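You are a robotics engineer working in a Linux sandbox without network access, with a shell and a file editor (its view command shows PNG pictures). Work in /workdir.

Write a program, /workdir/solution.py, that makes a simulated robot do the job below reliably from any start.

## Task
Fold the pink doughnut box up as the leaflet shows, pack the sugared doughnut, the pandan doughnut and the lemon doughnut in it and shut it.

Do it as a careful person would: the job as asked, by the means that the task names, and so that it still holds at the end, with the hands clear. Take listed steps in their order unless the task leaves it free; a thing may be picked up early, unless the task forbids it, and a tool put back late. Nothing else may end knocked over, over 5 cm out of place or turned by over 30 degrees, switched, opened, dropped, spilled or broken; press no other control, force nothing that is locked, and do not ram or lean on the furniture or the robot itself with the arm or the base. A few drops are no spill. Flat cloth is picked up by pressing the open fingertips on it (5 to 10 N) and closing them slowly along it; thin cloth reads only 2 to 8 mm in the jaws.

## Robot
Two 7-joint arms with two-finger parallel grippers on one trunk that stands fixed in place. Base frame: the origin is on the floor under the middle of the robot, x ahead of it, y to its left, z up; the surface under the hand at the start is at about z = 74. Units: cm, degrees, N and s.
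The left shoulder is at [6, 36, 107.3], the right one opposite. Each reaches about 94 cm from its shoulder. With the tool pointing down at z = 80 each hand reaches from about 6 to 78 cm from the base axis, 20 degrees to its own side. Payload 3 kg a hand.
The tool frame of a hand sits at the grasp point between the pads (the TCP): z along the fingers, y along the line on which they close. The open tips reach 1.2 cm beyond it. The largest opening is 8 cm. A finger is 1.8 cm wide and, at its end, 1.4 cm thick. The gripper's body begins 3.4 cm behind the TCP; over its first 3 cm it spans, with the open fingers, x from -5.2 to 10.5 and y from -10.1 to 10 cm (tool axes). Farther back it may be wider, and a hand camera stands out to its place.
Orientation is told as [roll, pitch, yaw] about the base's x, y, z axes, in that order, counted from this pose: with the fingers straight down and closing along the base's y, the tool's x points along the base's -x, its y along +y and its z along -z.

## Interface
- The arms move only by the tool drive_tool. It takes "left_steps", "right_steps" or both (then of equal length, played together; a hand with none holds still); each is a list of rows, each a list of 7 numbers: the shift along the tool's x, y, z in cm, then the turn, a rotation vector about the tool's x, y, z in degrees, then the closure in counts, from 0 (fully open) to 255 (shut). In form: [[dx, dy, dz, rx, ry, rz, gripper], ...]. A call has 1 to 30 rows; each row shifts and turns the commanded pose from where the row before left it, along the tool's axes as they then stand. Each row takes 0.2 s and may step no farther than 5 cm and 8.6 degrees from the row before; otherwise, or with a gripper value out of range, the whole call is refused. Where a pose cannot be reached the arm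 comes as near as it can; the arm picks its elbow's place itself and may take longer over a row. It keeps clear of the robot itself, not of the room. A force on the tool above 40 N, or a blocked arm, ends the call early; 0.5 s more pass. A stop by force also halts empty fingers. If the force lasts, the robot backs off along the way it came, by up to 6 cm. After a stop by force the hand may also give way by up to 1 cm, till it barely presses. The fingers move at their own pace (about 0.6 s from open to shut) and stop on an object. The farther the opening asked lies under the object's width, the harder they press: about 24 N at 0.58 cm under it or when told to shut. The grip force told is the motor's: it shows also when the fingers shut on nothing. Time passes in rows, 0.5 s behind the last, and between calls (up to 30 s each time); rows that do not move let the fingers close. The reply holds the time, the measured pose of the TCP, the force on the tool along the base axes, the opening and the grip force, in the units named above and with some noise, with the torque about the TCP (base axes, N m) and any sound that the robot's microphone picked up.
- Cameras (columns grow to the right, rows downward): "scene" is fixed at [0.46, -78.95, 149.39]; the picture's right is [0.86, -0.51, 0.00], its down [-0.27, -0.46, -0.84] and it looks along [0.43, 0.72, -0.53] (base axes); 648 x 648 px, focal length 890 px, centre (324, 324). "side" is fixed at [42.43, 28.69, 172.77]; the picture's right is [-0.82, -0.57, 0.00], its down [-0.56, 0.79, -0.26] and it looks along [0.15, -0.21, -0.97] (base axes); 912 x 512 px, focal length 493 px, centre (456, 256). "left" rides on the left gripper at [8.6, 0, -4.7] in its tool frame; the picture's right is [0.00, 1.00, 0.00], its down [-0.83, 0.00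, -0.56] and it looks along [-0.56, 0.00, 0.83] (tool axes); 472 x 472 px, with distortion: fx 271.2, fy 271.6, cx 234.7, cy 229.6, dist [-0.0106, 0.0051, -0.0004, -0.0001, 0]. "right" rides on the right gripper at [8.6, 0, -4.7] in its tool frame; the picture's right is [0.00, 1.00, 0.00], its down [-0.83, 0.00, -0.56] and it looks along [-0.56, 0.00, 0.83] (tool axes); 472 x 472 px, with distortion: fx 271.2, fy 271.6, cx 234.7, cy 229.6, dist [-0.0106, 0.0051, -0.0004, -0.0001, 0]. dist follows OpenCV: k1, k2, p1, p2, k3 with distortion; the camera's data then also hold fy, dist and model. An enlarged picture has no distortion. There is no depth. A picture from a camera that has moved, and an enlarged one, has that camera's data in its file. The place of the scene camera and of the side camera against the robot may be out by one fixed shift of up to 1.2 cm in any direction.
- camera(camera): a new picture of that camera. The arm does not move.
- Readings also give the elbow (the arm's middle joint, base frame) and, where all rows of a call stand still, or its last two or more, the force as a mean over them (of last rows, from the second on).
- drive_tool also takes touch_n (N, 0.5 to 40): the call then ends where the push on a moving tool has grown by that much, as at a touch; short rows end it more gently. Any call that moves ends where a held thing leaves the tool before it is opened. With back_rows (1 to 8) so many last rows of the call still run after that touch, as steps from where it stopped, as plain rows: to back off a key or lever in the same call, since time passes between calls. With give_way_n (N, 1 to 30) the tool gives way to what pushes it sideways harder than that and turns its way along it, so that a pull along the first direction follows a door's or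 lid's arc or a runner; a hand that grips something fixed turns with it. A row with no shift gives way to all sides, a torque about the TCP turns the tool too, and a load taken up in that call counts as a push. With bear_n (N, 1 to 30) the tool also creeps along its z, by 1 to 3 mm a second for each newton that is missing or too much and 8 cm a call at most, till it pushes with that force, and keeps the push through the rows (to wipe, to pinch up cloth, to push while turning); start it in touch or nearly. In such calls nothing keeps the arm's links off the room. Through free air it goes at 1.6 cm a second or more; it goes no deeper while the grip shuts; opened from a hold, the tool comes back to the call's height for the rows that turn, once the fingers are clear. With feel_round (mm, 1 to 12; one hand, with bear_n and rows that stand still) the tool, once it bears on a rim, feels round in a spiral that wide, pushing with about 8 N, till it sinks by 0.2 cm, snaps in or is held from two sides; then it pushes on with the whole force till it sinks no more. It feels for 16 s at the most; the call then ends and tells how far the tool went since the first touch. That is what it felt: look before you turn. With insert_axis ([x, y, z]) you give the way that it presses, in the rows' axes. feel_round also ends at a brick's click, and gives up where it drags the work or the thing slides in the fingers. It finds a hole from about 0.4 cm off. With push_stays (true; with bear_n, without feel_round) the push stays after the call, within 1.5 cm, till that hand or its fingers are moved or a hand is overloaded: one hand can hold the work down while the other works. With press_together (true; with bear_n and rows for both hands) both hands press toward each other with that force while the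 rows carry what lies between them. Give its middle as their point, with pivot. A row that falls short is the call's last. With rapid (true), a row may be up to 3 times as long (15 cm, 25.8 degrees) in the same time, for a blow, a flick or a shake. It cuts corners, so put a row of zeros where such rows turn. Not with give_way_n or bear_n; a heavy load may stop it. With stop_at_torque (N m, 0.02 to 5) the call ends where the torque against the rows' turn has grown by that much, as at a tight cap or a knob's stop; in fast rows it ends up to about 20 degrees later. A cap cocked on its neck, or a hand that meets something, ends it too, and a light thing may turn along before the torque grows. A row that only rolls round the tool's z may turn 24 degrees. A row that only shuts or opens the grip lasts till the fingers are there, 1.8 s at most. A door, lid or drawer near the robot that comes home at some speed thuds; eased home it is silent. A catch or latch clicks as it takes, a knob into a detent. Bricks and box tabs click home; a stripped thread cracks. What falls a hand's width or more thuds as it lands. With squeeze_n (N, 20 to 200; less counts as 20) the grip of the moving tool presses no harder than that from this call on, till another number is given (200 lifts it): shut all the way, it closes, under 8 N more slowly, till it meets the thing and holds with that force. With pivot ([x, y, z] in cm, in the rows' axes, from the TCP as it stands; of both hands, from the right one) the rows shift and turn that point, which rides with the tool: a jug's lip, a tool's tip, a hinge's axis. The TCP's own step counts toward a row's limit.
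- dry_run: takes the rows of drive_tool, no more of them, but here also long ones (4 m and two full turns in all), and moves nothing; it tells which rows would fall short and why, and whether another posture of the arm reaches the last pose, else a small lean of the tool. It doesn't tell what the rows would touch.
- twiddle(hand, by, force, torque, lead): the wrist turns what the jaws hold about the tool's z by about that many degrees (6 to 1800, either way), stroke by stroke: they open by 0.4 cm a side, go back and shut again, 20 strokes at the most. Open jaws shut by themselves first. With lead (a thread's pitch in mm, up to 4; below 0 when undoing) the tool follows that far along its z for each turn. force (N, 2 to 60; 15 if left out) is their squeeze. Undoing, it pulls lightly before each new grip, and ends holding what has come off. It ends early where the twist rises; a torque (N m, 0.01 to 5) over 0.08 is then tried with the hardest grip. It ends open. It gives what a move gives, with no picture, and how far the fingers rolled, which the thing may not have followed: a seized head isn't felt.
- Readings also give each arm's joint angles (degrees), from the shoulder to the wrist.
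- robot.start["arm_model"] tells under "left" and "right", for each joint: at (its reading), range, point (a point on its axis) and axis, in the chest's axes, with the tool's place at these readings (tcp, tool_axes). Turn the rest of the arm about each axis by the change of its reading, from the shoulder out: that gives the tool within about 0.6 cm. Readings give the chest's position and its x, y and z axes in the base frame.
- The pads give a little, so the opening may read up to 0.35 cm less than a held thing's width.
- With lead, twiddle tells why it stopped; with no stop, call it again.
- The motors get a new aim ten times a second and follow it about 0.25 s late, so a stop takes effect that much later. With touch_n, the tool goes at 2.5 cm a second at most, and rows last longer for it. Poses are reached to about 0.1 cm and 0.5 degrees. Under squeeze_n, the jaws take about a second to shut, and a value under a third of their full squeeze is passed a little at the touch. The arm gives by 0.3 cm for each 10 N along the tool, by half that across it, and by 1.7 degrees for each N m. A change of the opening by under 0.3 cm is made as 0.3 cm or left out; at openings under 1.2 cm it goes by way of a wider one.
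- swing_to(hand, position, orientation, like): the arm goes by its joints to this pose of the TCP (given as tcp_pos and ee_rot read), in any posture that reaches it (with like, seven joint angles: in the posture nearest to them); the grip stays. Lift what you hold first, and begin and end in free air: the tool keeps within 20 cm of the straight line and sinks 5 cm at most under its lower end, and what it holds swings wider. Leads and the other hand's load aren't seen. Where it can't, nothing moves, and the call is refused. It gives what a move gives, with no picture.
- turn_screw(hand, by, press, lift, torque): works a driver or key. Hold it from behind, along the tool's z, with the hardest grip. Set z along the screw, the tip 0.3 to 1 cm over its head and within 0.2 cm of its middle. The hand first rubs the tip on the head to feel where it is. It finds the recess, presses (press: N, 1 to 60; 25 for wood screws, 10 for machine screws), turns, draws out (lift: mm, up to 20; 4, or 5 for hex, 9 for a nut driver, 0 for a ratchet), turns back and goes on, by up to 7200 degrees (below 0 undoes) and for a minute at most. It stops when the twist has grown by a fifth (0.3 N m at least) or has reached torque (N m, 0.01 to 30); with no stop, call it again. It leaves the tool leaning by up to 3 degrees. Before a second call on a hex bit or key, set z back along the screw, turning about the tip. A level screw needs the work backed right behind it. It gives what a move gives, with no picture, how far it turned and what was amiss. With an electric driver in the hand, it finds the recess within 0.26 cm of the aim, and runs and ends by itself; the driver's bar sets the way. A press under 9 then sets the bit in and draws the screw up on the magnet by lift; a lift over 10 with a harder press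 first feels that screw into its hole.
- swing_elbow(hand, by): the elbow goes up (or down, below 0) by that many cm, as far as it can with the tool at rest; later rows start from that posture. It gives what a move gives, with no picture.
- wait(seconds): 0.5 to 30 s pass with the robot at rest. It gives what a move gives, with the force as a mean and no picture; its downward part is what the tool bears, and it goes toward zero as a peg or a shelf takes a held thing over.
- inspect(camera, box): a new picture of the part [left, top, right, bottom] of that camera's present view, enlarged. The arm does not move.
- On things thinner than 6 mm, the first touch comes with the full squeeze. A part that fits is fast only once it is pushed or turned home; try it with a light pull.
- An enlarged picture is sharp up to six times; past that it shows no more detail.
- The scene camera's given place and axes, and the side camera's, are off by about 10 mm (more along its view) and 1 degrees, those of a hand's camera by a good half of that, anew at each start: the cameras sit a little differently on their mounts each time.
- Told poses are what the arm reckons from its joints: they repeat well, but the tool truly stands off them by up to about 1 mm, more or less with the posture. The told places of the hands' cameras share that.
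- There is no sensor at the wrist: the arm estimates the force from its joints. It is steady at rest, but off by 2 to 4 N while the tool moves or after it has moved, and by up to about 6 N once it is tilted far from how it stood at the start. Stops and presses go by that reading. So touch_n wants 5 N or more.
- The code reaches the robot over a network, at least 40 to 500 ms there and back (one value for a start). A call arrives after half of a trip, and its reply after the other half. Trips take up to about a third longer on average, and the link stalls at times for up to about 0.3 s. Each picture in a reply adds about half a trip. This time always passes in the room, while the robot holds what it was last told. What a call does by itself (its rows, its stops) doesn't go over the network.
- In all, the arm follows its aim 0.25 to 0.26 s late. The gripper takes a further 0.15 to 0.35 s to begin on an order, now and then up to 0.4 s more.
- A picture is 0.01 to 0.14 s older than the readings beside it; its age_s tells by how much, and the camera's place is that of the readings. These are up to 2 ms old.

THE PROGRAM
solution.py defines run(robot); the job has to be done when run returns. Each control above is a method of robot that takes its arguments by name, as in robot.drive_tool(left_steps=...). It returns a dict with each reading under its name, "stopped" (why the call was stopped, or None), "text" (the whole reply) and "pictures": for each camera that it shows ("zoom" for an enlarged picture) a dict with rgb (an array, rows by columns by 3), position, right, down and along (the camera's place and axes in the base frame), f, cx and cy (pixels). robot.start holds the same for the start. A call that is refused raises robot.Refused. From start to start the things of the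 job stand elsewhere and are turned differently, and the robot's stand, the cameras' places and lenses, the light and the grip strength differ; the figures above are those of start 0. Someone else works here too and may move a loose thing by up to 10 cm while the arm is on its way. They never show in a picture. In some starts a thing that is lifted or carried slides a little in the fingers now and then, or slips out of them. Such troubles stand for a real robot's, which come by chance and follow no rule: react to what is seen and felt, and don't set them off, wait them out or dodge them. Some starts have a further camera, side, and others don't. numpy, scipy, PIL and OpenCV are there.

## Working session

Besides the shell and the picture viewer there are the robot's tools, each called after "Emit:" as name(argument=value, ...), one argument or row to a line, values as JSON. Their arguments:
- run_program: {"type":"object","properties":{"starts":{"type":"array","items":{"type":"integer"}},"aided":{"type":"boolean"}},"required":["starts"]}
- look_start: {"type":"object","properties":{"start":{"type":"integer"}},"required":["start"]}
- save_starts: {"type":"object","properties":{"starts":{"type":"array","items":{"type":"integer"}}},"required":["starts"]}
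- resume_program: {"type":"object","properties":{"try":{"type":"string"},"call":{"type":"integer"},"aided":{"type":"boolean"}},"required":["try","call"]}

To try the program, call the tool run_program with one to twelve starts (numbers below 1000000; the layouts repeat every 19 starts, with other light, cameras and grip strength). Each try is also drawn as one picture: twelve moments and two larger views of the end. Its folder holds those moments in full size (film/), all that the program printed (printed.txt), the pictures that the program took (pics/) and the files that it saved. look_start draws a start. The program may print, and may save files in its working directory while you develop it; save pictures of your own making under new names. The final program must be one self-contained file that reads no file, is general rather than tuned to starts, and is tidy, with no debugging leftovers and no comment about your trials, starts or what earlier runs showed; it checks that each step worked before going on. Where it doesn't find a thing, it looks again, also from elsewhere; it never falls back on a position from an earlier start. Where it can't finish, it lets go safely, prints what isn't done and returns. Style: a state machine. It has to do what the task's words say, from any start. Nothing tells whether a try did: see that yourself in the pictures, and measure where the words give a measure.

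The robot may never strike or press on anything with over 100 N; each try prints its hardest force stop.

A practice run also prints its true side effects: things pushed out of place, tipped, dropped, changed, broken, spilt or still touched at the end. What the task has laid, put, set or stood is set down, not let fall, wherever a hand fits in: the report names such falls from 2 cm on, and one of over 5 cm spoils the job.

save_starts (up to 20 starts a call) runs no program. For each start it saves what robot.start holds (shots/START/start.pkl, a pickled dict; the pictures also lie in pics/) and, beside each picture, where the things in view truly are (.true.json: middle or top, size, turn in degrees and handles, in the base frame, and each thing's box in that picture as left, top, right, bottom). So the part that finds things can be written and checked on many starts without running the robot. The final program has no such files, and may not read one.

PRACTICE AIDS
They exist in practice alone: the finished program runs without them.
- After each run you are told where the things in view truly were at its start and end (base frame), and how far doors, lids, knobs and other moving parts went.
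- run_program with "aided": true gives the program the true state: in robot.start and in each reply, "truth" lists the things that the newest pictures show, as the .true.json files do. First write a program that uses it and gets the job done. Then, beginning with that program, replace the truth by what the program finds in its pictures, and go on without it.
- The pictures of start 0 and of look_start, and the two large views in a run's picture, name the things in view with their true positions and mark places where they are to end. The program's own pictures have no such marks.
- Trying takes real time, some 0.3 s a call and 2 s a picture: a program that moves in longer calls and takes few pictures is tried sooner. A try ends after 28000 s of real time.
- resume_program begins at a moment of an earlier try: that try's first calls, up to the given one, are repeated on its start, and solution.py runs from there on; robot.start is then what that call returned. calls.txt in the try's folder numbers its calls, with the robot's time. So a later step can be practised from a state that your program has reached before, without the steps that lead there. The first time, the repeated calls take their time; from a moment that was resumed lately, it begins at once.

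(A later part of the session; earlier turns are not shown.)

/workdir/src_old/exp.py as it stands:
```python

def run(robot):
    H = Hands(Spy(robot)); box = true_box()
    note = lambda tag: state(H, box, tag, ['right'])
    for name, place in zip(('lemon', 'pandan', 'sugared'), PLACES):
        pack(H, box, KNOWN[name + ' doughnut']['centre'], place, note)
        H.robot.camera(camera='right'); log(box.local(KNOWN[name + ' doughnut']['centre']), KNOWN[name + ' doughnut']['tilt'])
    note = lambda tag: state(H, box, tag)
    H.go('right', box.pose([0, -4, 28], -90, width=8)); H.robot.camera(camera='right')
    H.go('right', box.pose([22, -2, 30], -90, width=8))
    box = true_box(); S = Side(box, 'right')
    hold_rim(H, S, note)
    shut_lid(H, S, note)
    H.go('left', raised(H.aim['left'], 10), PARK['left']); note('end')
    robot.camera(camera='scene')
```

```bash
cd /workdir; cat src/aided.py src/dev.py src/exp.py
```

```text
# ---------------------------------------------------------------- aided eyes (development only)
TABLE, HALF = 74., .125
EDGES = [30,24,25.5,25,23.5,29,30,29,24.5,40,35,33.5,24.5,25.5,29,29.5,25,30.5,30.5]
BLANKS = [(52.3,26.1,-143),(45.2,28.8,-116),(40,4.5,-85),(46.8,15.1,-56),(41.5,20.3,-73),(43.1,25.9,-90),(51.3,22.4,-108),(53.9,27.4,-67),(47.8,19.6,-115),(59.2,24.7,-126),(54.4,26,-108),(55.9,30.4,-14),(43.5,17.6,-135),(43.2,23.1,-99),(47.8,14,-30),(48.1,13.5,-71),(44.9,26.6,-117),(44.7,18.7,-126),(50.6,24.2,-56)]
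NAMES = ['front', 'back', 'lid', 'tuck'] + [h + ' ' + p for h in SIDE for p in ('front ear', 'back ear', 'outer', 'top', 'inner', 'wing')]
class Eyes:
    def __init__(s, robot, H):
        s.robot, s.H, s.box, s.angles, s.loose = robot, H, None, {n: 0. for n in NAMES}, ()
    def views(s):
        return [s.robot.camera(camera=h) for h in SIDE if s.H.pose(h).p[2] > TABLE + 9]
    def look(s, *free):
        s.views(); s.box = true_box(); s.angles.update(true_angles())
    def find_blank(s, views):
        s.box = true_box(); return True
    def study(s, views):
        s.box = true_box()
        i = np.argmin([np.hypot(*(s.box.o[:2] - b[:2])) + abs(s.box.yaw - b[2]) for b in BLANKS]); s.far = EDGES[i] + 49
        s.doughnuts = {n: np.array(KNOWN[n + ' doughnut']['centre']) for n in DOUGHNUTS}
    def find_doughnuts(s):
        s.robot.camera(camera='right'); s.doughnuts = {n: np.array(KNOWN[n + ' doughnut']['centre']) for n in DOUGHNUTS}
        log('   doughnuts', *[s.box.local(p) for p in s.doughnuts.values()]); return DOUGHNUTS
    def packed(s, n):
        return all(abs(s.box.local(s.doughnuts[n])[:2]) < [10, 5.5])


# ---------------------------------------------------------------- development only
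import sys, pickle, time
np.set_printoptions(precision=2, suppress=True, linewidth=200)
LOG = open('log.txt', 'w')
_print = print
def log(*a): _print(*a, file=LOG, flush=True)
def print(*a): _print(*a); log('PRINT', *a)
def panel_name(n):
    return n.replace('pink doughnut box ', '').replace('lid wing', 'wing').replace('wall top', 'top').replace(' wall', '').replace(' flap', '')
def short(n): return n.replace('right ', 'R').replace('left ', 'L').replace(' ear', 'E')
ATTEMPTS = 3
class Late(Exception): pass
KNOWN = {}; SHOTS = []; JOB = []
def true_box(z=74.):
    t = KNOWN['pink doughnut box']
    return Frame([t['centre'][0], t['centre'][1], z], t['yaw'])
def true_angles(): return {panel_name(n): t['now'] for n, t in KNOWN.items() if 'now' in t}
class Spy:
    def __init__(s, r):
        s.r = r; s.start = r.start; s.Refused = r.Refused; s.n = 0; s.last = {}; s.note(r.start); s.t0 = time.time()
    def note(s, rep):
        for t in rep.get('truth', []): KNOWN[t['name']] = dict(t, call=s.n)
    def __getattr__(s, k):
        f = getattr(s.r, k)
        def g(*a, **kw):
            rep = f(*a, **kw); s.n += 1; s.note(rep)
            if rep.get('clock', 0) > 1600: raise Late
            names, fr = [], sys._getframe(1)
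            while fr and fr.f_code.co_name != 'run':
                if fr.f_code.co_name not in ('go', 'move', 'wait', 'views', 'carry', '<listcomp>'): names.append(fr.f_code.co_name)
                fr = fr.f_back
            tag = '/'.join(names[::-1][:3])
            if k == 'camera':
                SHOTS.append(dict(n=s.n, tag=tag, hand=kw['camera'], known={a: dict(b) for a, b in KNOWN.items()}, pose=tuple(JOB[0].H.pose(kw['camera']))[:2] if kw['camera'] in SIDE else None,
                                  cam={a: b for a, b in rep['pictures'][kw['camera']].items() if a != 'rgb'}))
                pickle.dump(SHOTS, open('shots.pkl', 'wb'))
            if k in ('drive_tool', 'wait'): s.state(rep, tag, [h for h in SIDE if h + '_steps' in kw])
            odd = [l for l in rep['text'].split('\n') if k != 'dry_run' and ('short' in l or 'sound' in l or 'heard' in l or 'microphone' in l or l.startswith('stopped'))]
            if odd: log('   !', s.n, ' '.join(odd)[:200])
            return rep
        return g
    def state(s, rep, tag, hands):
        f = lambda v, k: ','.join(f'{x:.{k}f}' for x in v)
        F = JOB[0].box or Frame([0, 0, 0], 0); A = true_angles()
        ch = {n: a for n, a in A.items() if abs(a - s.last.get(n, 0)) >= 2}; s.last.update(ch)
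        b = KNOWN.get('pink doughnut box')
        bs = f"box({f(F.local(b['centre']), 1)})y{wrap(b['yaw'] - F.yaw):.0f}" + (f"t{b['tilt']}" if b['tilt'] else '') + ('' if b['call'] == s.n else '?') if b else ''
        hs = ' '.join(f"{h[0].upper()}({f(F.local(rep[h + '_tcp_pos']), 2 if 'lift' in tag or 'feel' in tag else 1)})F({f(np.array(rep[h + '_wrist_force']) @ F.R, 0)})w{rep[h + '_grip_width']:.1f}J({f(rep[h + '_joint angles'], 0)})" for h in hands)
        log(f"{s.n} {tag} t{rep['clock']:.0f} {hs} {bs}", ' '.join(f'{short(n)}={a:.0f}' for n, a in sorted(ch.items())))
def run(robot):
    spy = Spy(robot); job = Job(spy); JOB.append(job)
    with suppress(Late): job.run(*START(job))
    log('real seconds', time.time() - spy.t0, 'cpu', time.process_time())
def START(job): return ()


def show(tag):
    A = true_angles(); H = JOB[0].H
    log('      ', tag, ' '.join(f'{k}={A[n]:.1f}' for k, n in (('b', 'back'), ('f', 'front'), ('o', 'left outer'), ('t', 'left top'), ('i', 'left inner'), ('bE', 'left back ear'))),
        f"z={JOB[0].box.local(H.pose('left').p)[2]:.2f} w={H.width('left'):.2f} Fz={H.force('left')[2]:.0f} heard={H.heard} R={H.force('right') @ JOB[0].box.R} yaw={wrap(true_box().yaw - JOB[0].box.yaw):.1f}")
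def START(job):
    H, eyes = job.H, job.eyes
    eyes.look(); job.grip = ('front', 'right'); E = End(job.box, 'left')
    def pose(x, z, lean=0, at=(0, 0, 0), width=8, y=-.8, tilt=8):
        return turned(E.pose([x, y, z], -90, lean, 0, at, width), E.box.R[:, 0], tilt, E.box.world([0, y, z]))
    def clamp(x, z, width):
        H.go(E.hand, pose(x, z, width=width), step=.4); H.wait(.5); show(f'clamp {x} {z} {width}')
    def stay(*ts):
        for t in ts:
            H.wait(t); show(f'wait {t}')
            if H.heard: raise Late
    H.closure['left'] = H.counts(.9)
    show('start')
    clamp(10.4, 4, 0)
    job.release(); show('released'); 
    O = End(job.box, 'right')
    lay_hand(H, O, 10, 0)
    H.go('right', level(O, 18, 11.5, 4.1, 3), level(O, 10, 11.5, 4.1, 3), step=2); show('behind')
    for y in (9.2, 8.8, 8.4, 8.0, 7.6):
        H.go('right', level(O, 10, y, 4.1, 3), step=.5); show(f'push {y}')
        if true_angles()['back'] > 89: break
    clamp(10.4, 4, .9); clamp(10.4, 3, .9); stay(2, 3)
    return None,
```

```bash
cd /workdir; for r in 068_start0 068_start22 068_start7 068_start9; do echo == $r; grep -E "front=|back=| lid=" runs/$r/log.txt | awk '{s=$1" "$2" "$3; for(i=4;i<=NF;i++) if($i ~ /^(front|back|lid)=/) s=s" "$i; print s}' | head -60 | cut -c1-110; done
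```

```text
== 068_start0
25 front_wall/lift_front/walk t30 front=4
26 front_wall/lift_front t34 front=56
27 front_wall/lift_front t36 front=25
32 front_wall/crease_front t47 front=140
33 front_wall/crease_front t78 front=142
35 front_wall/crease_front t110 front=85
44 turn_blank/tow/hold t125 front=90
49 turn_blank/tow/release t135 front=85
70 back_wall/fold_back t168 back=14 lid=15
71 back_wall/fold_back t172 back=65
72 back_wall/fold_back t179 back=138 lid=5
73 back_wall/fold_back t180 back=142
74 back_wall/fold_back t211 back=146
76 back_wall/fold_back t246 back=87
84 square_blank/tow/hold t258 back=84 front=90
87 square_blank/tow t263 back=82
88 square_blank/tow/release t264 front=85
96 ears/hold/pinch_front t274 front=90
107 ears/fold_back_ear t321 back=66
109 ears/fold_back_ear t345 back=71
113 ears/hold/release t354 front=85
119 ears/hold/pinch_front t364 front=90
130 ears/fold_back_ear t411 back=78
138 raise_flap/erect_back t452 back=92
139 raise_flap/erect_back t454 back=88
155 raise_flap/lift_flap t501 back=86
175 side_wall/roll_flap/clamp t542 back=88
233 wing/fold_wing t664 lid=2
259 tuck/fold_tuck t764 lid=-66
261 tuck/fold_tuck t787 back=90 lid=-42
262 tuck/fold_tuck t788 lid=-39
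374 shut/shut_lid t941 lid=22
375 shut/shut_lid t946 lid=68
376 shut/shut_lid t948 lid=73
377 shut/shut_lid t950 lid=91
== 068_start22
26 front_wall/lift_front/walk t32 front=5
27 front_wall/lift_front t36 front=57
28 front_wall/lift_front t39 front=26
33 front_wall/crease_front t49 front=140
36 front_wall/crease_front t113 front=84
45 turn_blank/tow/hold t126 front=90
49 turn_blank/tow/release t132 front=84
70 back_wall/fold_back t163 back=15 lid=14
71 back_wall/fold_back t168 back=66 lid=12
72 back_wall/fold_back t174 back=138 lid=3
73 back_wall/fold_back t176 back=142
74 back_wall/fold_back t206 back=146
76 back_wall/fold_back t241 back=87
84 square_blank/tow/hold t254 back=84 front=90
87 square_blank/tow t258 back=78
88 square_blank/tow/release t259 front=84
96 ears/hold/pinch_front t269 front=90
113 ears/hold/release t352 front=84
119 ears/hold/pinch_front t362 front=90
130 ears/fold_back_ear t408 back=69
132 ears/fold_back_ear t432 back=72
138 raise_flap/erect_back t450 back=92
139 raise_flap/erect_back t452 back=87
142 raise_flap/lift_flap/walk t461 back=85
154 raise_flap/lift_flap t480 back=80
162 side_wall/roll_flap t514 back=78
168 side_wall/roll_flap/clamp t525 back=80
176 side_wall/roll_flap/clamp t536 back=82
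182 recover/withdraw t549 front=84
191 side_wall/hold/pinch_front t561 back=79 front=90
198 side_wall/roll_flap t579 back=82
202 recover/withdraw t583 front=84
211 side_wall/hold/pinch_front t597 back=79 front=90
222 give_up/withdraw t619 front=84
== 068_start7
26 front_wall/lift_front/walk t32 front=4
27 front_wall/lift_front t36 front=56
28 front_wall/lift_front t38 front=25
33 front_wall/crease_front t48 front=139
36 front_wall/crease_front t112 front=83
45 turn_blank/tow/hold t125 front=90
49 turn_blank/tow/release t131 front=83
68 back_wall/fold_back t160 back=16 lid=12
69 back_wall/fold_back t164 back=68 lid=9
70 back_wall/fold_back t171 back=137 lid=1
71 back_wall/fold_back t172 back=142
72 back_wall/fold_back t203 back=146
74 back_wall/fold_back t238 back=86
82 square_blank/tow/hold t249 back=83 front=90
85 square_blank/tow t254 back=80
86 square_blank/tow/release t255 front=83
94 ears/hold/pinch_front t265 front=90
105 ears/fold_back_ear t311 back=76
111 ears/hold/release t344 front=84
117 ears/hold/pinch_front t353 front=90
136 raise_flap/erect_back t440 back=92
137 raise_flap/erect_back t443 back=86
141 raise_flap/lift_flap/walk t453 back=84
151 raise_flap/lift_flap t468 back=82
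159 side_wall/roll_flap t503 back=80
164 side_wall/roll_flap/clamp t513 back=82
213 recover/withdraw t590 front=84
222 side_wall/hold/pinch_front t601 front=90
233 give_up/withdraw t622 front=84
== 068_start9
27 front_wall/lift_front/walk t36 front=5
28 front_wall/lift_front t40 front=55
29 front_wall/lift_front t43 front=25
34 front_wall/crease_front t53 front=139
37 front_wall/crease_front t117 front=84
46 turn_blank/tow/hold t130 front=90
50 turn_blank/tow/release t137 front=84
70 back_wall/fold_back t168 back=15 lid=14
71 back_wall/fold_back t172 back=62 lid=17
72 back_wall/fold_back t179 back=137 lid=7
73 back_wall/fold_back t180 back=142
74 back_wall/fold_back t211 back=146
76 back_wall/fold_back t246 back=87
84 square_blank/tow/hold t258 back=84 front=90
88 square_blank/tow/release t264 front=84
96 ears/hold/pinch_front t274 back=80 front=90
107 ears/fold_back_ear t321 back=78
113 ears/hold/release t354 front=84
119 ears/hold/pinch_front t364 front=90
131 ears/fold_back_ear t432 back=75
138 raise_flap/erect_back t452 back=92
139 raise_flap/erect_back t455 back=87
141 raise_flap/lift_flap t463 back=84
153 raise_flap/lift_flap t482 back=82
211 side_wall/roll_flap/clamp t597 back=88
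288 wing/fold_wing t745 lid=3
314 tuck/fold_tuck t844 lid=-65
316 tuck/fold_tuck t867 back=90 lid=-42
317 tuck/fold_tuck t868 lid=-38
404 shut/shut_lid t984 lid=20
405 shut/shut_lid t990 lid=66
406 shut/shut_lid t992 lid=91
```

```bash
cd /workdir; cat w v lg; cat clear.py; cat /tmp/c1.py
```

```text
#!/bin/bash
# w run first last [width] [J] : log lines of calls first..last
awk -v a=$2 -v b=$3 '{n=($1=="!")?$2:$1; if (n ~ /^[0-9]+$/) c=n+0; if (c>=a && c<=b) print}' /workdir/runs/$1/log.txt | sed -E "$([ -z "$5" ] && echo 's/J\([^)]*\)//g;') s/\(the readings are.*//; s/; the commanded pose.*//; s/^([0-9]+) [a-z_]+\/([a-z_]+\/)?/\1 /; s/ box\(-?0\.[0-2],-?0\.[0-2],0\.[12]\)y-?[01]\??//" | cut -c1-${4:-150}
#!/bin/bash
# v run pattern [width] : log lines without joint angles
sed -E 's/J\([^)]*\)//g; s/\(the readings are.*//; s/; the commanded pose.*//' /workdir/runs/$1*/log.txt | sed -n "$2" | cut -c1-${3:-170}
#!/bin/bash
cut -c1-${1:-200} $(ls -d /workdir/runs/* | tail -1)/log.txt
"""Offline clearance of a hand against the box's panels (box frame = base frame)."""
import numpy as np, cv2
def rot(axis, a):
    axis = np.array(axis, float); axis /= np.linalg.norm(axis)
    return cv2.Rodrigues(axis * np.radians(a))[0]
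def mirror(P): return [(-x, y) for x, y in P]
EAR = [(10.5,11.95),(13.3,11.75),(15.75,10.35),(15.75,6.4),(15.35,6.0),(10.5,6.0)]
WING = [(9.7,22.45),(15.3,20.45),(15.3,17.05),(14.3,15.6),(13.3,14.4),(12.3,13.4),(10.7,12.55),(9.7,12.4)]
R = lambda x0, x1, y0, y1: [(x0,y0),(x1,y0),(x1,y1),(x0,y1)]
P = {'base': (None, None, None, R(-10.82,10.82,-5.65,5.65)),
     'front': ('base', (0,-5.65), (-1,0), R(-10.5,10.5,-12.15,-5.65)),
     'back': ('base', (0,5.65), (1,0), R(-10.5,10.5,5.65,12.16)),
     'lid': ('back', (0,12.16), (1,0), R(-9.8,9.8,12.16,23.11)),
     'tuck': ('lid', (0,23.11), (1,0), [(-9.27,23.11),(9.27,23.11),(9.27,26.6),(8.57,28.3),(6.87,29),(-6.87,29),(-8.57,28.3),(-9.27,26.6)])}
for s, k in (('R', 1), ('L', -1)):
    m = (lambda Q: Q) if k > 0 else mirror
    P[s+'frontE'] = ('front', (k*10.5,0), (0,-k), m([(x,-y) for x, y in EAR]))
    P[s+'backE'] = ('back', (k*10.5,0), (0,-k), m(EAR))
    P[s+'outer'] = ('base', (k*10.82,0), (0,-k), m(R(10.82,17.34,-5.8,5.8)))
    P[s+'top'] = (s+'outer', (k*17.34,0), (0,-k), m(R(17.34,18,-5.4,5.4)))
    P[s+'inner'] = (s+'top', (k*18,0), (0,-k), m(R(18,24.4,-5.3,5.3)))
    P[s+'wing'] = ('lid', (k*9.7,0), (0,-k), m(WING))
def samples(poly, d=.3):
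    poly = np.array(poly, np.float32); out = []
    for a, b in zip(poly, np.roll(poly, -1, 0)):
        n = int(np.linalg.norm(b - a) / d) + 1; out += [a + (b - a) * i / n for i in range(n)]
    lo, hi = poly.min(0), poly.max(0)
    out += [(x, y) for x in np.arange(lo[0], hi[0], 2*d) for y in np.arange(lo[1], hi[1], 2*d) if cv2.pointPolygonTest(poly, (float(x), float(y)), False) > 0]
    return np.c_[np.array(out), np.full(len(out), .125)]
PTS = {n: samples(v[3]) for n, v in P.items()}
FOLDED = dict(front=90, back=90, **{s+n: 90 for s in 'RL' for n in ('frontE','backE','outer','top','inner')})
def place(ang):
    T = {}
    for n, (par, pt, ax, _) in P.items():
        if par is None: T[n] = (np.eye(3), np.zeros(3)); continue
        Q = rot([*ax, 0], ang.get(n, 0)); c = np.array([*pt, .125]); R0, t0 = T[par]
        T[n] = (R0 @ Q, R0 @ (c - Q @ c) + t0)
    return {n: PTS[n] @ T[n][0].T + T[n][1] for n in P}
def sbox(p, lo, hi):
    q = np.maximum(np.array(lo) - p, p - np.array(hi))
def parts(p, w):
    a = p.copy(); a[:, 1] = abs(a[:, 1]) - w / 2
    s = a.copy(); s[:, 1] -= np.interp(-s[:, 2], [.5, 2.2], [0, 1.22])
    b = p.copy(); b[:, 0] = abs(b[:, 0]) - np.interp(-b[:, 2], [3.4, 6], [2, 3.1])
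    A, B = np.array([3, 0, -9.]), np.array([9.3, 0, -6.4]); t = np.clip((p - A) @ (B - A) / ((B - A) @ (B - A)), 0, 1)
    cyl = np.c_[np.hypot(p[:, 0], p[:, 1]), 0 * p[:, 0], p[:, 2]]
    return {'tip': sbox(a, [-.88, 0, -.5], [.88, 1.38, 1.25]), 'finger': sbox(s, [-.88, 0, -3.4], [.88, 1.38, -.5]),
            'body': sbox(b, [-9, -10.2, -12.6], [0, 10.2, -3.4]), 'black': sbox(p, [-5.2, -1.6, -8.9], [-2.7, 1.6, -4.6]),
            'cam': np.linalg.norm(p - B, axis=1) - 2, 'stalk': np.linalg.norm(p - A - t[:, None] * (B - A), axis=1) - .6,
            'wrist': sbox(cyl, [-9, -9, -30], [5.5, 9, -12.6])}
TABLE = np.array([(x, y, 0) for x in np.arange(-45, 45, .7) for y in np.arange(-35, 35, .7)])
def clearance(pose, w, ang, limit=1.0, extra={}):
    out = []
    for n, Q in {**place(ang), 'table': TABLE, **extra}.items():
        for k, d in parts((Q - pose.p) @ pose.R, w).items():
            m = d.min() - (.125 if n in P else 0)
            if m < limit: out.append((round(float(m), 1), k, n))
    return ' '.join(f'{k}/{n}:{m}' for m, k, n in sorted(out))
import sys; sys.path.insert(0, '/workdir')
exec(open('/workdir/src/core.py').read()); TABLE0=0; HALF=.125
exec(open('/workdir/src/moves.py').read())
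import clear
E = End(Frame([0,0,0],0), 'right')
def way(e):
    r, w = 4.4 / cos(e) if e < 10 else ramp(e, 10, 4.4, 60, 3.9, 120, 2.8), ramp(e, 40, 6, 110, 1.6)
    touch = np.array([10.5, 5.65]) + r * np.array([cos(e), -sin(e)]) + HALF * np.array([sin(e), cos(e)])
    return E.pose([*touch, 4.1], 180, 69, 0, at=(FLANK, w / 2 + ramp(e, 70, 0, 110, FINGER), TIP), width=w)
for back, lid in ((90, 0), (88, 11), (79, 11), (79, 0)):
    print(back, lid)
    for e in (-40, -20, 0, 20, 40, 60, 80, 100, 120, 140, 155):
        p = way(e); print('  ', e, p.p.round(1), clear.clearance(p, p.width, dict(front=90, back=back, lid=lid, RfrontE=90, RbackE=max(e, 0)), .9))
for p in (level(E, 21, 6.5, 6, 6), level(E, 17, 0, 4.5, 4)):
    print(clear.clearance(p, p.width, dict(front=90, back=88, lid=5, RfrontE=85, RbackE=0 if p.p[1] > 3 else 85), 1.5))
for y in (11.5, 8.3):
    p = level(E, 10, y, 4.5, 3); print(y, clear.clearance(p, p.width, dict(front=90, back=90, lid=0, RfrontE=85, RbackE=85), 1.5))
```

```bash
cd /workdir; ./w 068_start22 156 178 190; echo; ./w 068_start0 160 182 190;  echo; ./w 068_start0 28 37 190
```

```text
156 lift_flap t497 L(-23.16,0.01,6.20)F(-0,2,2)w0.0 LbackE=78 Linner=1 Louter=34 Ltop=6
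157 lift_flap t501 L(-29.87,-0.03,12.08)F(-1,-0,1)w8.0 
158 post t505 L(-20.8,-0.0,35.0)F(-1,1,-0)w8.0 
160 side_wall t508 L(-29.8,-0.0,12.0)F(-1,1,0)w8.0 
161 roll_flap t510 L(-28.0,-0.7,6.3)F(-5,-0,3)w7.9 
162 roll_flap t514 L(-16.9,-0.5,11.3)F(-1,-0,2)w8.0 back=78 LbackE=87 Linner=4 Louter=82 Ltop=10
163 roll_flap t517 L(-10.7,-1.0,7.1)F(-1,1,4)w8.0 LbackE=95 Linner=38 Louter=90 Ltop=72
164 roll_flap t520 L(-8.9,-1.0,7.1)F(-2,2,1)w4.2 
165 clamp t522 L(-9.0,-0.7,4.2)F(-4,0,6)w3.9 LfrontE=92 Linner=77 Ltop=67
166 clamp t523  
167 clamp t524 L(-9.5,-0.7,4.0)F(-3,1,7)w2.6 LbackE=93 Linner=92
168 clamp t525  back=80 Ltop=65
169 clamp t527 L(-10.1,-0.8,3.9)F(-4,2,1)w1.6 Linner=107
170 clamp t528  
171 clamp t529 L(-10.4,-0.8,4.0)F(-2,0,-1)w0.9 LbackE=90 Linner=116
172 clamp t530  
173 clamp t532 L(-10.5,-0.8,4.0)F(-3,1,-0)w0.9 Ltop=62
174 clamp t533  
175 clamp t535 L(-10.3,-0.7,3.8)F(-6,-3,20)w1.0 Linner=110 Ltop=69
176 clamp t536  back=82
177 clamp t538 L(-10.4,-0.8,3.9)F(0,-0,1)w2.2 LfrontE=90 Linner=105 Ltop=64
178 clamp t540  

160 roll_flap t515 L(-16.9,-0.5,11.3)F(-1,-1,-2)w8.0 LbackE=88 Linner=5 Louter=80 Ltop=13
161 roll_flap t518 L(-10.7,-0.9,7.1)F(2,-1,2)w8.0 Linner=14 Louter=90 Ltop=92
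162 roll_flap t520 L(-8.8,-1.0,7.1)F(-1,-1,-0)w4.2 LbackE=92 Linner=11 Ltop=96
163 clamp t522 L(-8.9,-0.8,4.1)F(-4,-2,3)w3.9 Linner=44 Ltop=99
164 clamp t524  
165 clamp t525 L(-9.5,-0.8,3.8)F(0,-1,4)w2.6 Linner=59
166 clamp t526  
167 clamp t529 L(-9.9,-0.7,4.0)F(2,-1,4)w1.9 LbackE=90 LfrontE=90 Linner=82 Ltop=84
168 clamp t530  
169 clamp t532 L(-10.4,-0.7,4.1)F(-2,-1,7)w0.9 Linner=110 Ltop=70
170 clamp t533  
171 clamp t537 L(-10.4,-0.7,4.2)F(-2,0,-1)w0.9 Linner=104 Ltop=76
172 clamp t538  
173 clamp t539 L(-10.4,-0.6,4.0)F(-5,-4,28)w0.9 Linner=100 Ltop=80
   ! 173 heard: click, click
174 clamp t540  
175 clamp t542 L(-10.4,-0.6,4.0)F(1,-1,-2)w2.2 back=88
176 clamp t543  
177 roll_flap t545 L(-23.8,-3.0,14.1)F(1,-0,-1)w3.0 
178 post t549 L(-20.8,0.0,35.0)F(1,-1,-0)w8.0 
180 release t551 R(5.6,-5.7,4.9)F(2,2,-0)w3.5 
181 release t552 R(5.6,-5.8,10.7)F(1,2,1)w3.5 
182 release t554 R(21.2,0.0,35.0)F(1,1,-1)w8.0 

28 front_wall t38 R(3.9,9.4,3.3)F(-0,2,0)w8.0 box(-0.1,0.3,0.2)y-2 
29 press t38 R(3.8,9.4,2.5)F(-1,2,0)w8.0 box(-0.1,0.3,0.2)y-2 
30 press t40 R(3.8,9.4,1.8)F(-0,1,11)w8.0 box(-0.2,0.3,0.2)y-2 
31 press t41 R(3.8,9.4,1.8)F(1,1,14)w8.0 box(-0.2,0.3,0.2)y-2 
32 crease_front t47 L(-2.9,-2.7,4.2)F(5,-10,11)w0.0 box(-0.4,0.6,0.1)y-3 front=140 LfrontE=-4 RfrontE=-4
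33 crease_front t78  box(-0.4,0.6,0.1)y-3 front=142 LfrontE=-13 RfrontE=-13
34 crease_front t108  box(-0.4,0.6,0.1)y-3 
35 crease_front t110 L(-2.9,-9.2,5.5)F(2,-1,-0)w0.0 box(-0.4,0.6,0.2)y-3 front=85 LfrontE=-1 RfrontE=-1
36 crease_front t112 L(-3.0,-9.4,10.5)F(1,-1,0)w0.0 box(-0.4,0.6,0.2)y-3 
37 front_wall t115 L(-22.9,-21.6,21.9)F(1,1,-1)w0.0 box(-0.4,0.6,0.2)y-3 
```

```bash
cd /workdir; ./w 068_start0 70 77 190; echo; grep -hE "crease_front" runs/068_start*/log.txt | sed -E 's/J\([^)]*\)//g' | grep -E "front=1[0-9][0-9]|front=[89][0-9]" | cut -c1-150; echo; grep -hE "fold_back " runs/068_start{2,4,13,14}/log.txt | sed -E 's/J\([^)]*\)//g' | grep -E "back=1[0-9][0-9]|back=[89][0-9]" | cut -c1-170
```

```text
70 fold_back t168 L(4.5,27.3,10.4)F(-1,3,-0)w0.0 box(0.1,-0.3,0.2)y1 back=14 lid=15 tuck=5
71 fold_back t172 L(3.0,12.3,20.2)F(0,0,-2)w0.0 box(0.1,-0.3,0.2)y1 back=65
72 fold_back t179 L(-0.9,2.8,4.6)F(-4,2,6)w0.0 box(0.1,-0.3,0.1)y1 back=138 LbackE=-3 lid=5 RbackE=-3
73 fold_back t180 L(-0.9,2.5,4.3)F(-3,5,15)w0.0 box(0.1,-0.3,0.1)y1 back=142 LbackE=-10 RbackE=-10
74 fold_back t211  box(0.1,-0.3,0.1)y1 back=146 LbackE=-24 RbackE=-24
75 fold_back t242  box(0.1,-0.3,0.1)y1 
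76 fold_back t246 L(3.9,13.9,19.5)F(-1,-1,-3)w0.0 box(0.2,-0.4,0.2)y1 back=87 RbackE=-11 tuck=1
77 fold_back t247 L(3.9,13.8,31.5)F(0,-2,-3)w0.0 box(0.2,-0.4,0.2)y1 

32 front_wall/crease_front t47 L(-2.9,-2.7,4.2)F(5,-10,11)w0.0 box(-0.4,0.6,0.1)y-3 front=140 LfrontE=-4 RfrontE=-4
33 front_wall/crease_front t78  box(-0.4,0.6,0.1)y-3 front=142 LfrontE=-13 RfrontE=-13
35 front_wall/crease_front t110 L(-2.9,-9.2,5.5)F(2,-1,-0)w0.0 box(-0.4,0.6,0.2)y-3 front=85 LfrontE=-1 RfrontE=-1
33 front_wall/crease_front t51 R(3.1,-2.4,4.3)F(-2,-2,6)w0.0 box(0.2,0.8,0.1)y2 front=139 LfrontE=-7 RfrontE=-7
36 front_wall/crease_front t115 R(3.0,-9.4,5.6)F(-2,2,1)w0.0 box(0.2,0.8,0.2)y2 front=83 LfrontE=-1 RfrontE=-1
74 front_wall/crease_front t171 R(2.8,-2.5,4.2)F(3,-3,10)w0.0 box(-0.0,0.9,0.1)y2 front=138 LfrontE=-4 RfrontE=-4
77 front_wall/crease_front t235 R(3.0,-9.4,5.5)F(2,-1,1)w0.0 box(-0.0,0.9,0.2)y2 front=82 LfrontE=-1 RfrontE=-1
72 front_wall/crease_front t176 R(3.1,-2.6,4.1)F(-0,-2,8)w0.0 box(0.4,1.5,0.1)y6 front=132
70 front_wall/crease_front t177 R(3.2,-2.7,4.0)F(3,-9,5)w0.0 box(0.1,0.8,0.1)y1 front=139 LfrontE=-8 RfrontE=-8
73 front_wall/crease_front t242 R(3.2,-9.3,5.5)F(1,1,-0)w0.0 box(0.1,0.9,0.2)y1 front=83 LfrontE=-1 RfrontE=-1
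91 front_wall/crease_front t275 R(3.0,-2.6,4.3)F(3,-10,12)w0.0 box(0.0,0.2,0.1)y0 front=144 LfrontE=-16 RfrontE=-16
92 front_wall/crease_front t306  box(0.0,0.2,0.1)y0 front=146 LfrontE=-25 RfrontE=-25
94 front_wall/crease_front t339 R(3.1,-9.3,5.6)F(0,-0,-1)w0.0 box(0.0,0.2,0.2)y0 front=87 LfrontE=-12 RfrontE=-12
33 front_wall/crease_front t49 R(3.0,-2.5,4.1)F(-1,-8,7)w0.0 box(0.3,0.9,0.1)y2 front=140 LfrontE=-8 RfrontE=-8
36 front_wall/crease_front t113 R(3.0,-9.2,5.5)F(1,-0,1)w0.0 box(0.3,0.9,0.2)y3 front=84 LfrontE=-1 RfrontE=-1
40 front_wall/crease_front t56 R(2.9,-2.6,4.2)F(-1,-3,9)w0.0 box(-0.1,1.1,0.1)y2 front=135
43 front_wall/crease_front t120 R(3.0,-9.5,5.5)F(-0,-1,1)w0.0 box(-0.1,1.1,0.2)y2 front=81
35 front_wall/crease_front t57 R(2.9,-2.7,4.1)F(2,-9,7)w0.0 box(0.1,0.8,0.1)y1 front=140 LfrontE=-8 RfrontE=-8
38 front_wall/crease_front t121 R(3.0,-9.4,5.5)F(-1,0,-0)w0.0 box(0.1,0.8,0.2)y1 front=84 LfrontE=-1 RfrontE=-1
33 front_wall/crease_front t48 R(2.8,-2.5,4.4)F(-1,-7,10)w0.0 box(0.1,0.8,0.1)y2 front=139 LfrontE=-7 RfrontE=-7
36 front_wall/crease_front t112 R(3.0,-9.3,5.5)F(1,0,2)w0.0 box(0.1,0.8,0.2)y2 front=83 LfrontE=-1 RfrontE=-1
34 front_wall/crease_front t53 L(-3.0,-2.4,4.3)F(2,-3,11)w0.0 box(-0.4,0.7,0.1)y-3 front=139 LfrontE=-7 RfrontE=-7
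37 front_wall/crease_front t117 L(-3.1,-9.4,5.5)F(0,-0,1)w0.0 box(-0.4,0.7,0.2)y-3 front=84 LfrontE=-1 RfrontE=-1

133 back_wall/fold_back t410 L(-1.2,2.7,4.2)F(-1,8,13)w0.0 box(0.1,-0.5,0.1)y1 back=140 LbackE=-5 lid=17 RbackE=-5
134 back_wall/fold_back t411 L(-1.2,2.4,3.9)F(-3,11,20)w0.0 box(0.1,-0.6,0.1)y1 back=145 LbackE=-15 lid=11 RbackE=-15
135 back_wall/fold_back t442  box(0.1,-0.6,0.1)y1 back=149 front=81 LbackE=-30 lid=6 RbackE=-30
137 back_wall/fold_back t477 L(3.8,13.7,18.9)F(-2,-0,-1)w0.0 box(0.1,-0.6,0.2)y1 back=91 lid=14 RbackE=-16 tuck=1
73 back_wall/fold_back t191 L(-1.0,2.8,4.7)F(-1,5,5)w0.0 box(-0.0,-0.1,0.1)y1 back=138 LbackE=-3 lid=5 RbackE=-3
74 back_wall/fold_back t193 L(-1.0,2.5,4.3)F(-0,5,20)w0.0 box(-0.0,-0.1,0.1)y1 back=143 LbackE=-12 RbackE=-12
75 back_wall/fold_back t223  box(-0.0,-0.1,0.1)y1 back=147 LbackE=-26 RbackE=-26
77 back_wall/fold_back t259 L(3.8,13.9,19.5)F(2,-1,-1)w0.0 box(0.0,-0.3,0.2)y1 back=88 RbackE=-13 tuck=1
113 back_wall/fold_back t296 L(-0.9,2.8,4.7)F(-1,4,6)w0.0 box(0.2,-0.2,0.1)y1 back=138 LbackE=-3 lid=1 RbackE=-3
114 back_wall/fold_back t297 L(-0.9,2.5,4.4)F(-0,8,16)w0.0 box(0.2,-0.2,0.1)y1 back=142 LbackE=-10 RbackE=-10
115 back_wall/fold_back t328  box(0.2,-0.2,0.1)y1 back=146 LbackE=-22 RbackE=-22
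117 back_wall/fold_back t363 L(3.9,14.0,19.5)F(-1,0,0)w0.0 box(0.1,-0.3,0.2)y1 back=86 RbackE=-10 tuck=1
```

```bash
cd /workdir; for r in 0 2 13 27 7; do echo == $r; grep -E "post|release" runs/068_start$r/log.txt | grep -E "35\.[01]\)|34\.9\)" | sed -E 's/F\([^)]*\)//g; s/w[0-9.]+J/ J/g; s/ box.*//; s/[LR]\([^)]*\)/&/g' | awk '{o=$1" "; for(i=4;i<=NF;i++){ if($i~/^J/) o=o" "$i; else o=o" "substr($i,1,1)} print o}' | head -24 | paste - - ; done
```

```text
== 0
7  L J(19,-15,-30,130,-9,63,-97) R J(21,12,23,100,-5,68,-45)	38  L J(-12,-13,-1,131,-0,62,-103) R J(15,13,28,101,-6,68,-44)
51  L J(50,-50,-45,147,-34,76,-64)	78  L J(49,-50,-44,147,-34,76,-64) R J(2,-15,38,129,10,63,-56)
90  L J(25,-20,-29,134,-10,64,-88)	111  R J(-12,4,51,112,-4,65,-50)
115  L J(28,-21,-32,134,-12,64,-87)	134  L J(24,-20,-28,134,-10,64,-88)
156  L J(21,-19,-25,134,-9,63,-89)	178  L J(39,-24,-41,134,-17,65,-82)
182  R J(-10,4,48,112,-4,65,-50)	207  R J(10,4,29,112,-2,65,-51)
229  R J(20,4,18,112,-1,65,-51)	241  L J(42,-24,-44,134,-18,65,-82)
254  L J(42,-25,-44,134,-19,65,-82)	363  R J(32,3,6,112,0,65,-52)
381  L J(7,-18,-13,134,-4,63,-94)	384  R J(32,3,6,112,-1,64,-51)
== 2
7  L J(41,-38,-21,149,-14,68,-61) R J(25,-28,4,144,3,64,-63)	41  L J(44,-39,-23,150,-16,68,-59) R J(107,-67,-58,140,-51,91,-17)
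97  L J(48,-37,-29,148,-18,67,-59) R J(104,-60,-59,138,-48,86,-21)	139  L J(51,-62,-43,153,-37,83,-57) R J(121,-51,-62,133,-44,80,-9)
183  L J(72,-53,-64,132,-46,82,-61)	
== 13
7  L J(19,-35,-28,145,-17,67,-88) R J(22,-4,24,120,2,64,-45)	39  L J(22,-36,-31,145,-19,68,-86) R J(63,-4,-17,120,-1,63,-44)
80  L J(26,-36,-34,144,-20,68,-84) R J(74,-3,-28,118,-1,64,-44)	92  L J(58,-67,-46,152,-41,88,-52)
119  L J(57,-66,-46,152,-41,87,-52) R J(68,-20,-22,136,-8,64,-39)	131  L J(40,-25,-43,134,-18,66,-82)
156  L J(112,32,-126,134,28,69,-119)	175  L J(110,35,-124,134,30,70,-121)
197  L J(117,31,-129,135,25,68,-117)	
== 27
7  L J(29,-27,-32,139,-16,66,-84) R J(20,-2,19,118,1,64,-51)	46  L J(30,-27,-33,139,-16,66,-83) R J(76,-2,-36,118,-2,64,-49)
58  L J(58,-74,-48,151,-46,94,-53)	84  L J(55,-72,-47,152,-44,91,-56) R J(78,-18,-27,133,-9,63,-34)
96  L J(45,-29,-46,136,-22,67,-78)	117  R J(52,1,-13,114,0,64,-52)
121  L J(45,-29,-47,135,-22,67,-79)	140  L J(44,-29,-46,136,-22,67,-79)
163  L J(47,-30,-48,136,-24,68,-77)	
== 7
7  L J(12,-11,-25,127,-5,63,-101) R J(20,17,25,95,-8,70,-44)	39  L J(11,-11,-25,127,-5,63,-100) R J(24,16,20,95,-6,70,-45)
51  L J(23,-39,-45,142,-28,71,-95)	76  L J(11,-33,-35,143,-20,67,-101) R J(28,10,28,105,-5,66,-32)
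88  L J(-24,-9,-1,126,-0,63,-115)	109  R J(28,26,26,84,-11,74,-35)
113  L J(-21,-9,-4,126,-1,63,-114)	132  L J(-24,-10,-1,127,-0,63,-115)
155  L J(-22,-10,-2,127,-1,63,-114)	177  L J(-12,-10,-12,127,-2,63,-113)
211  L J(-5,-11,-19,127,-4,63,-112)	
```

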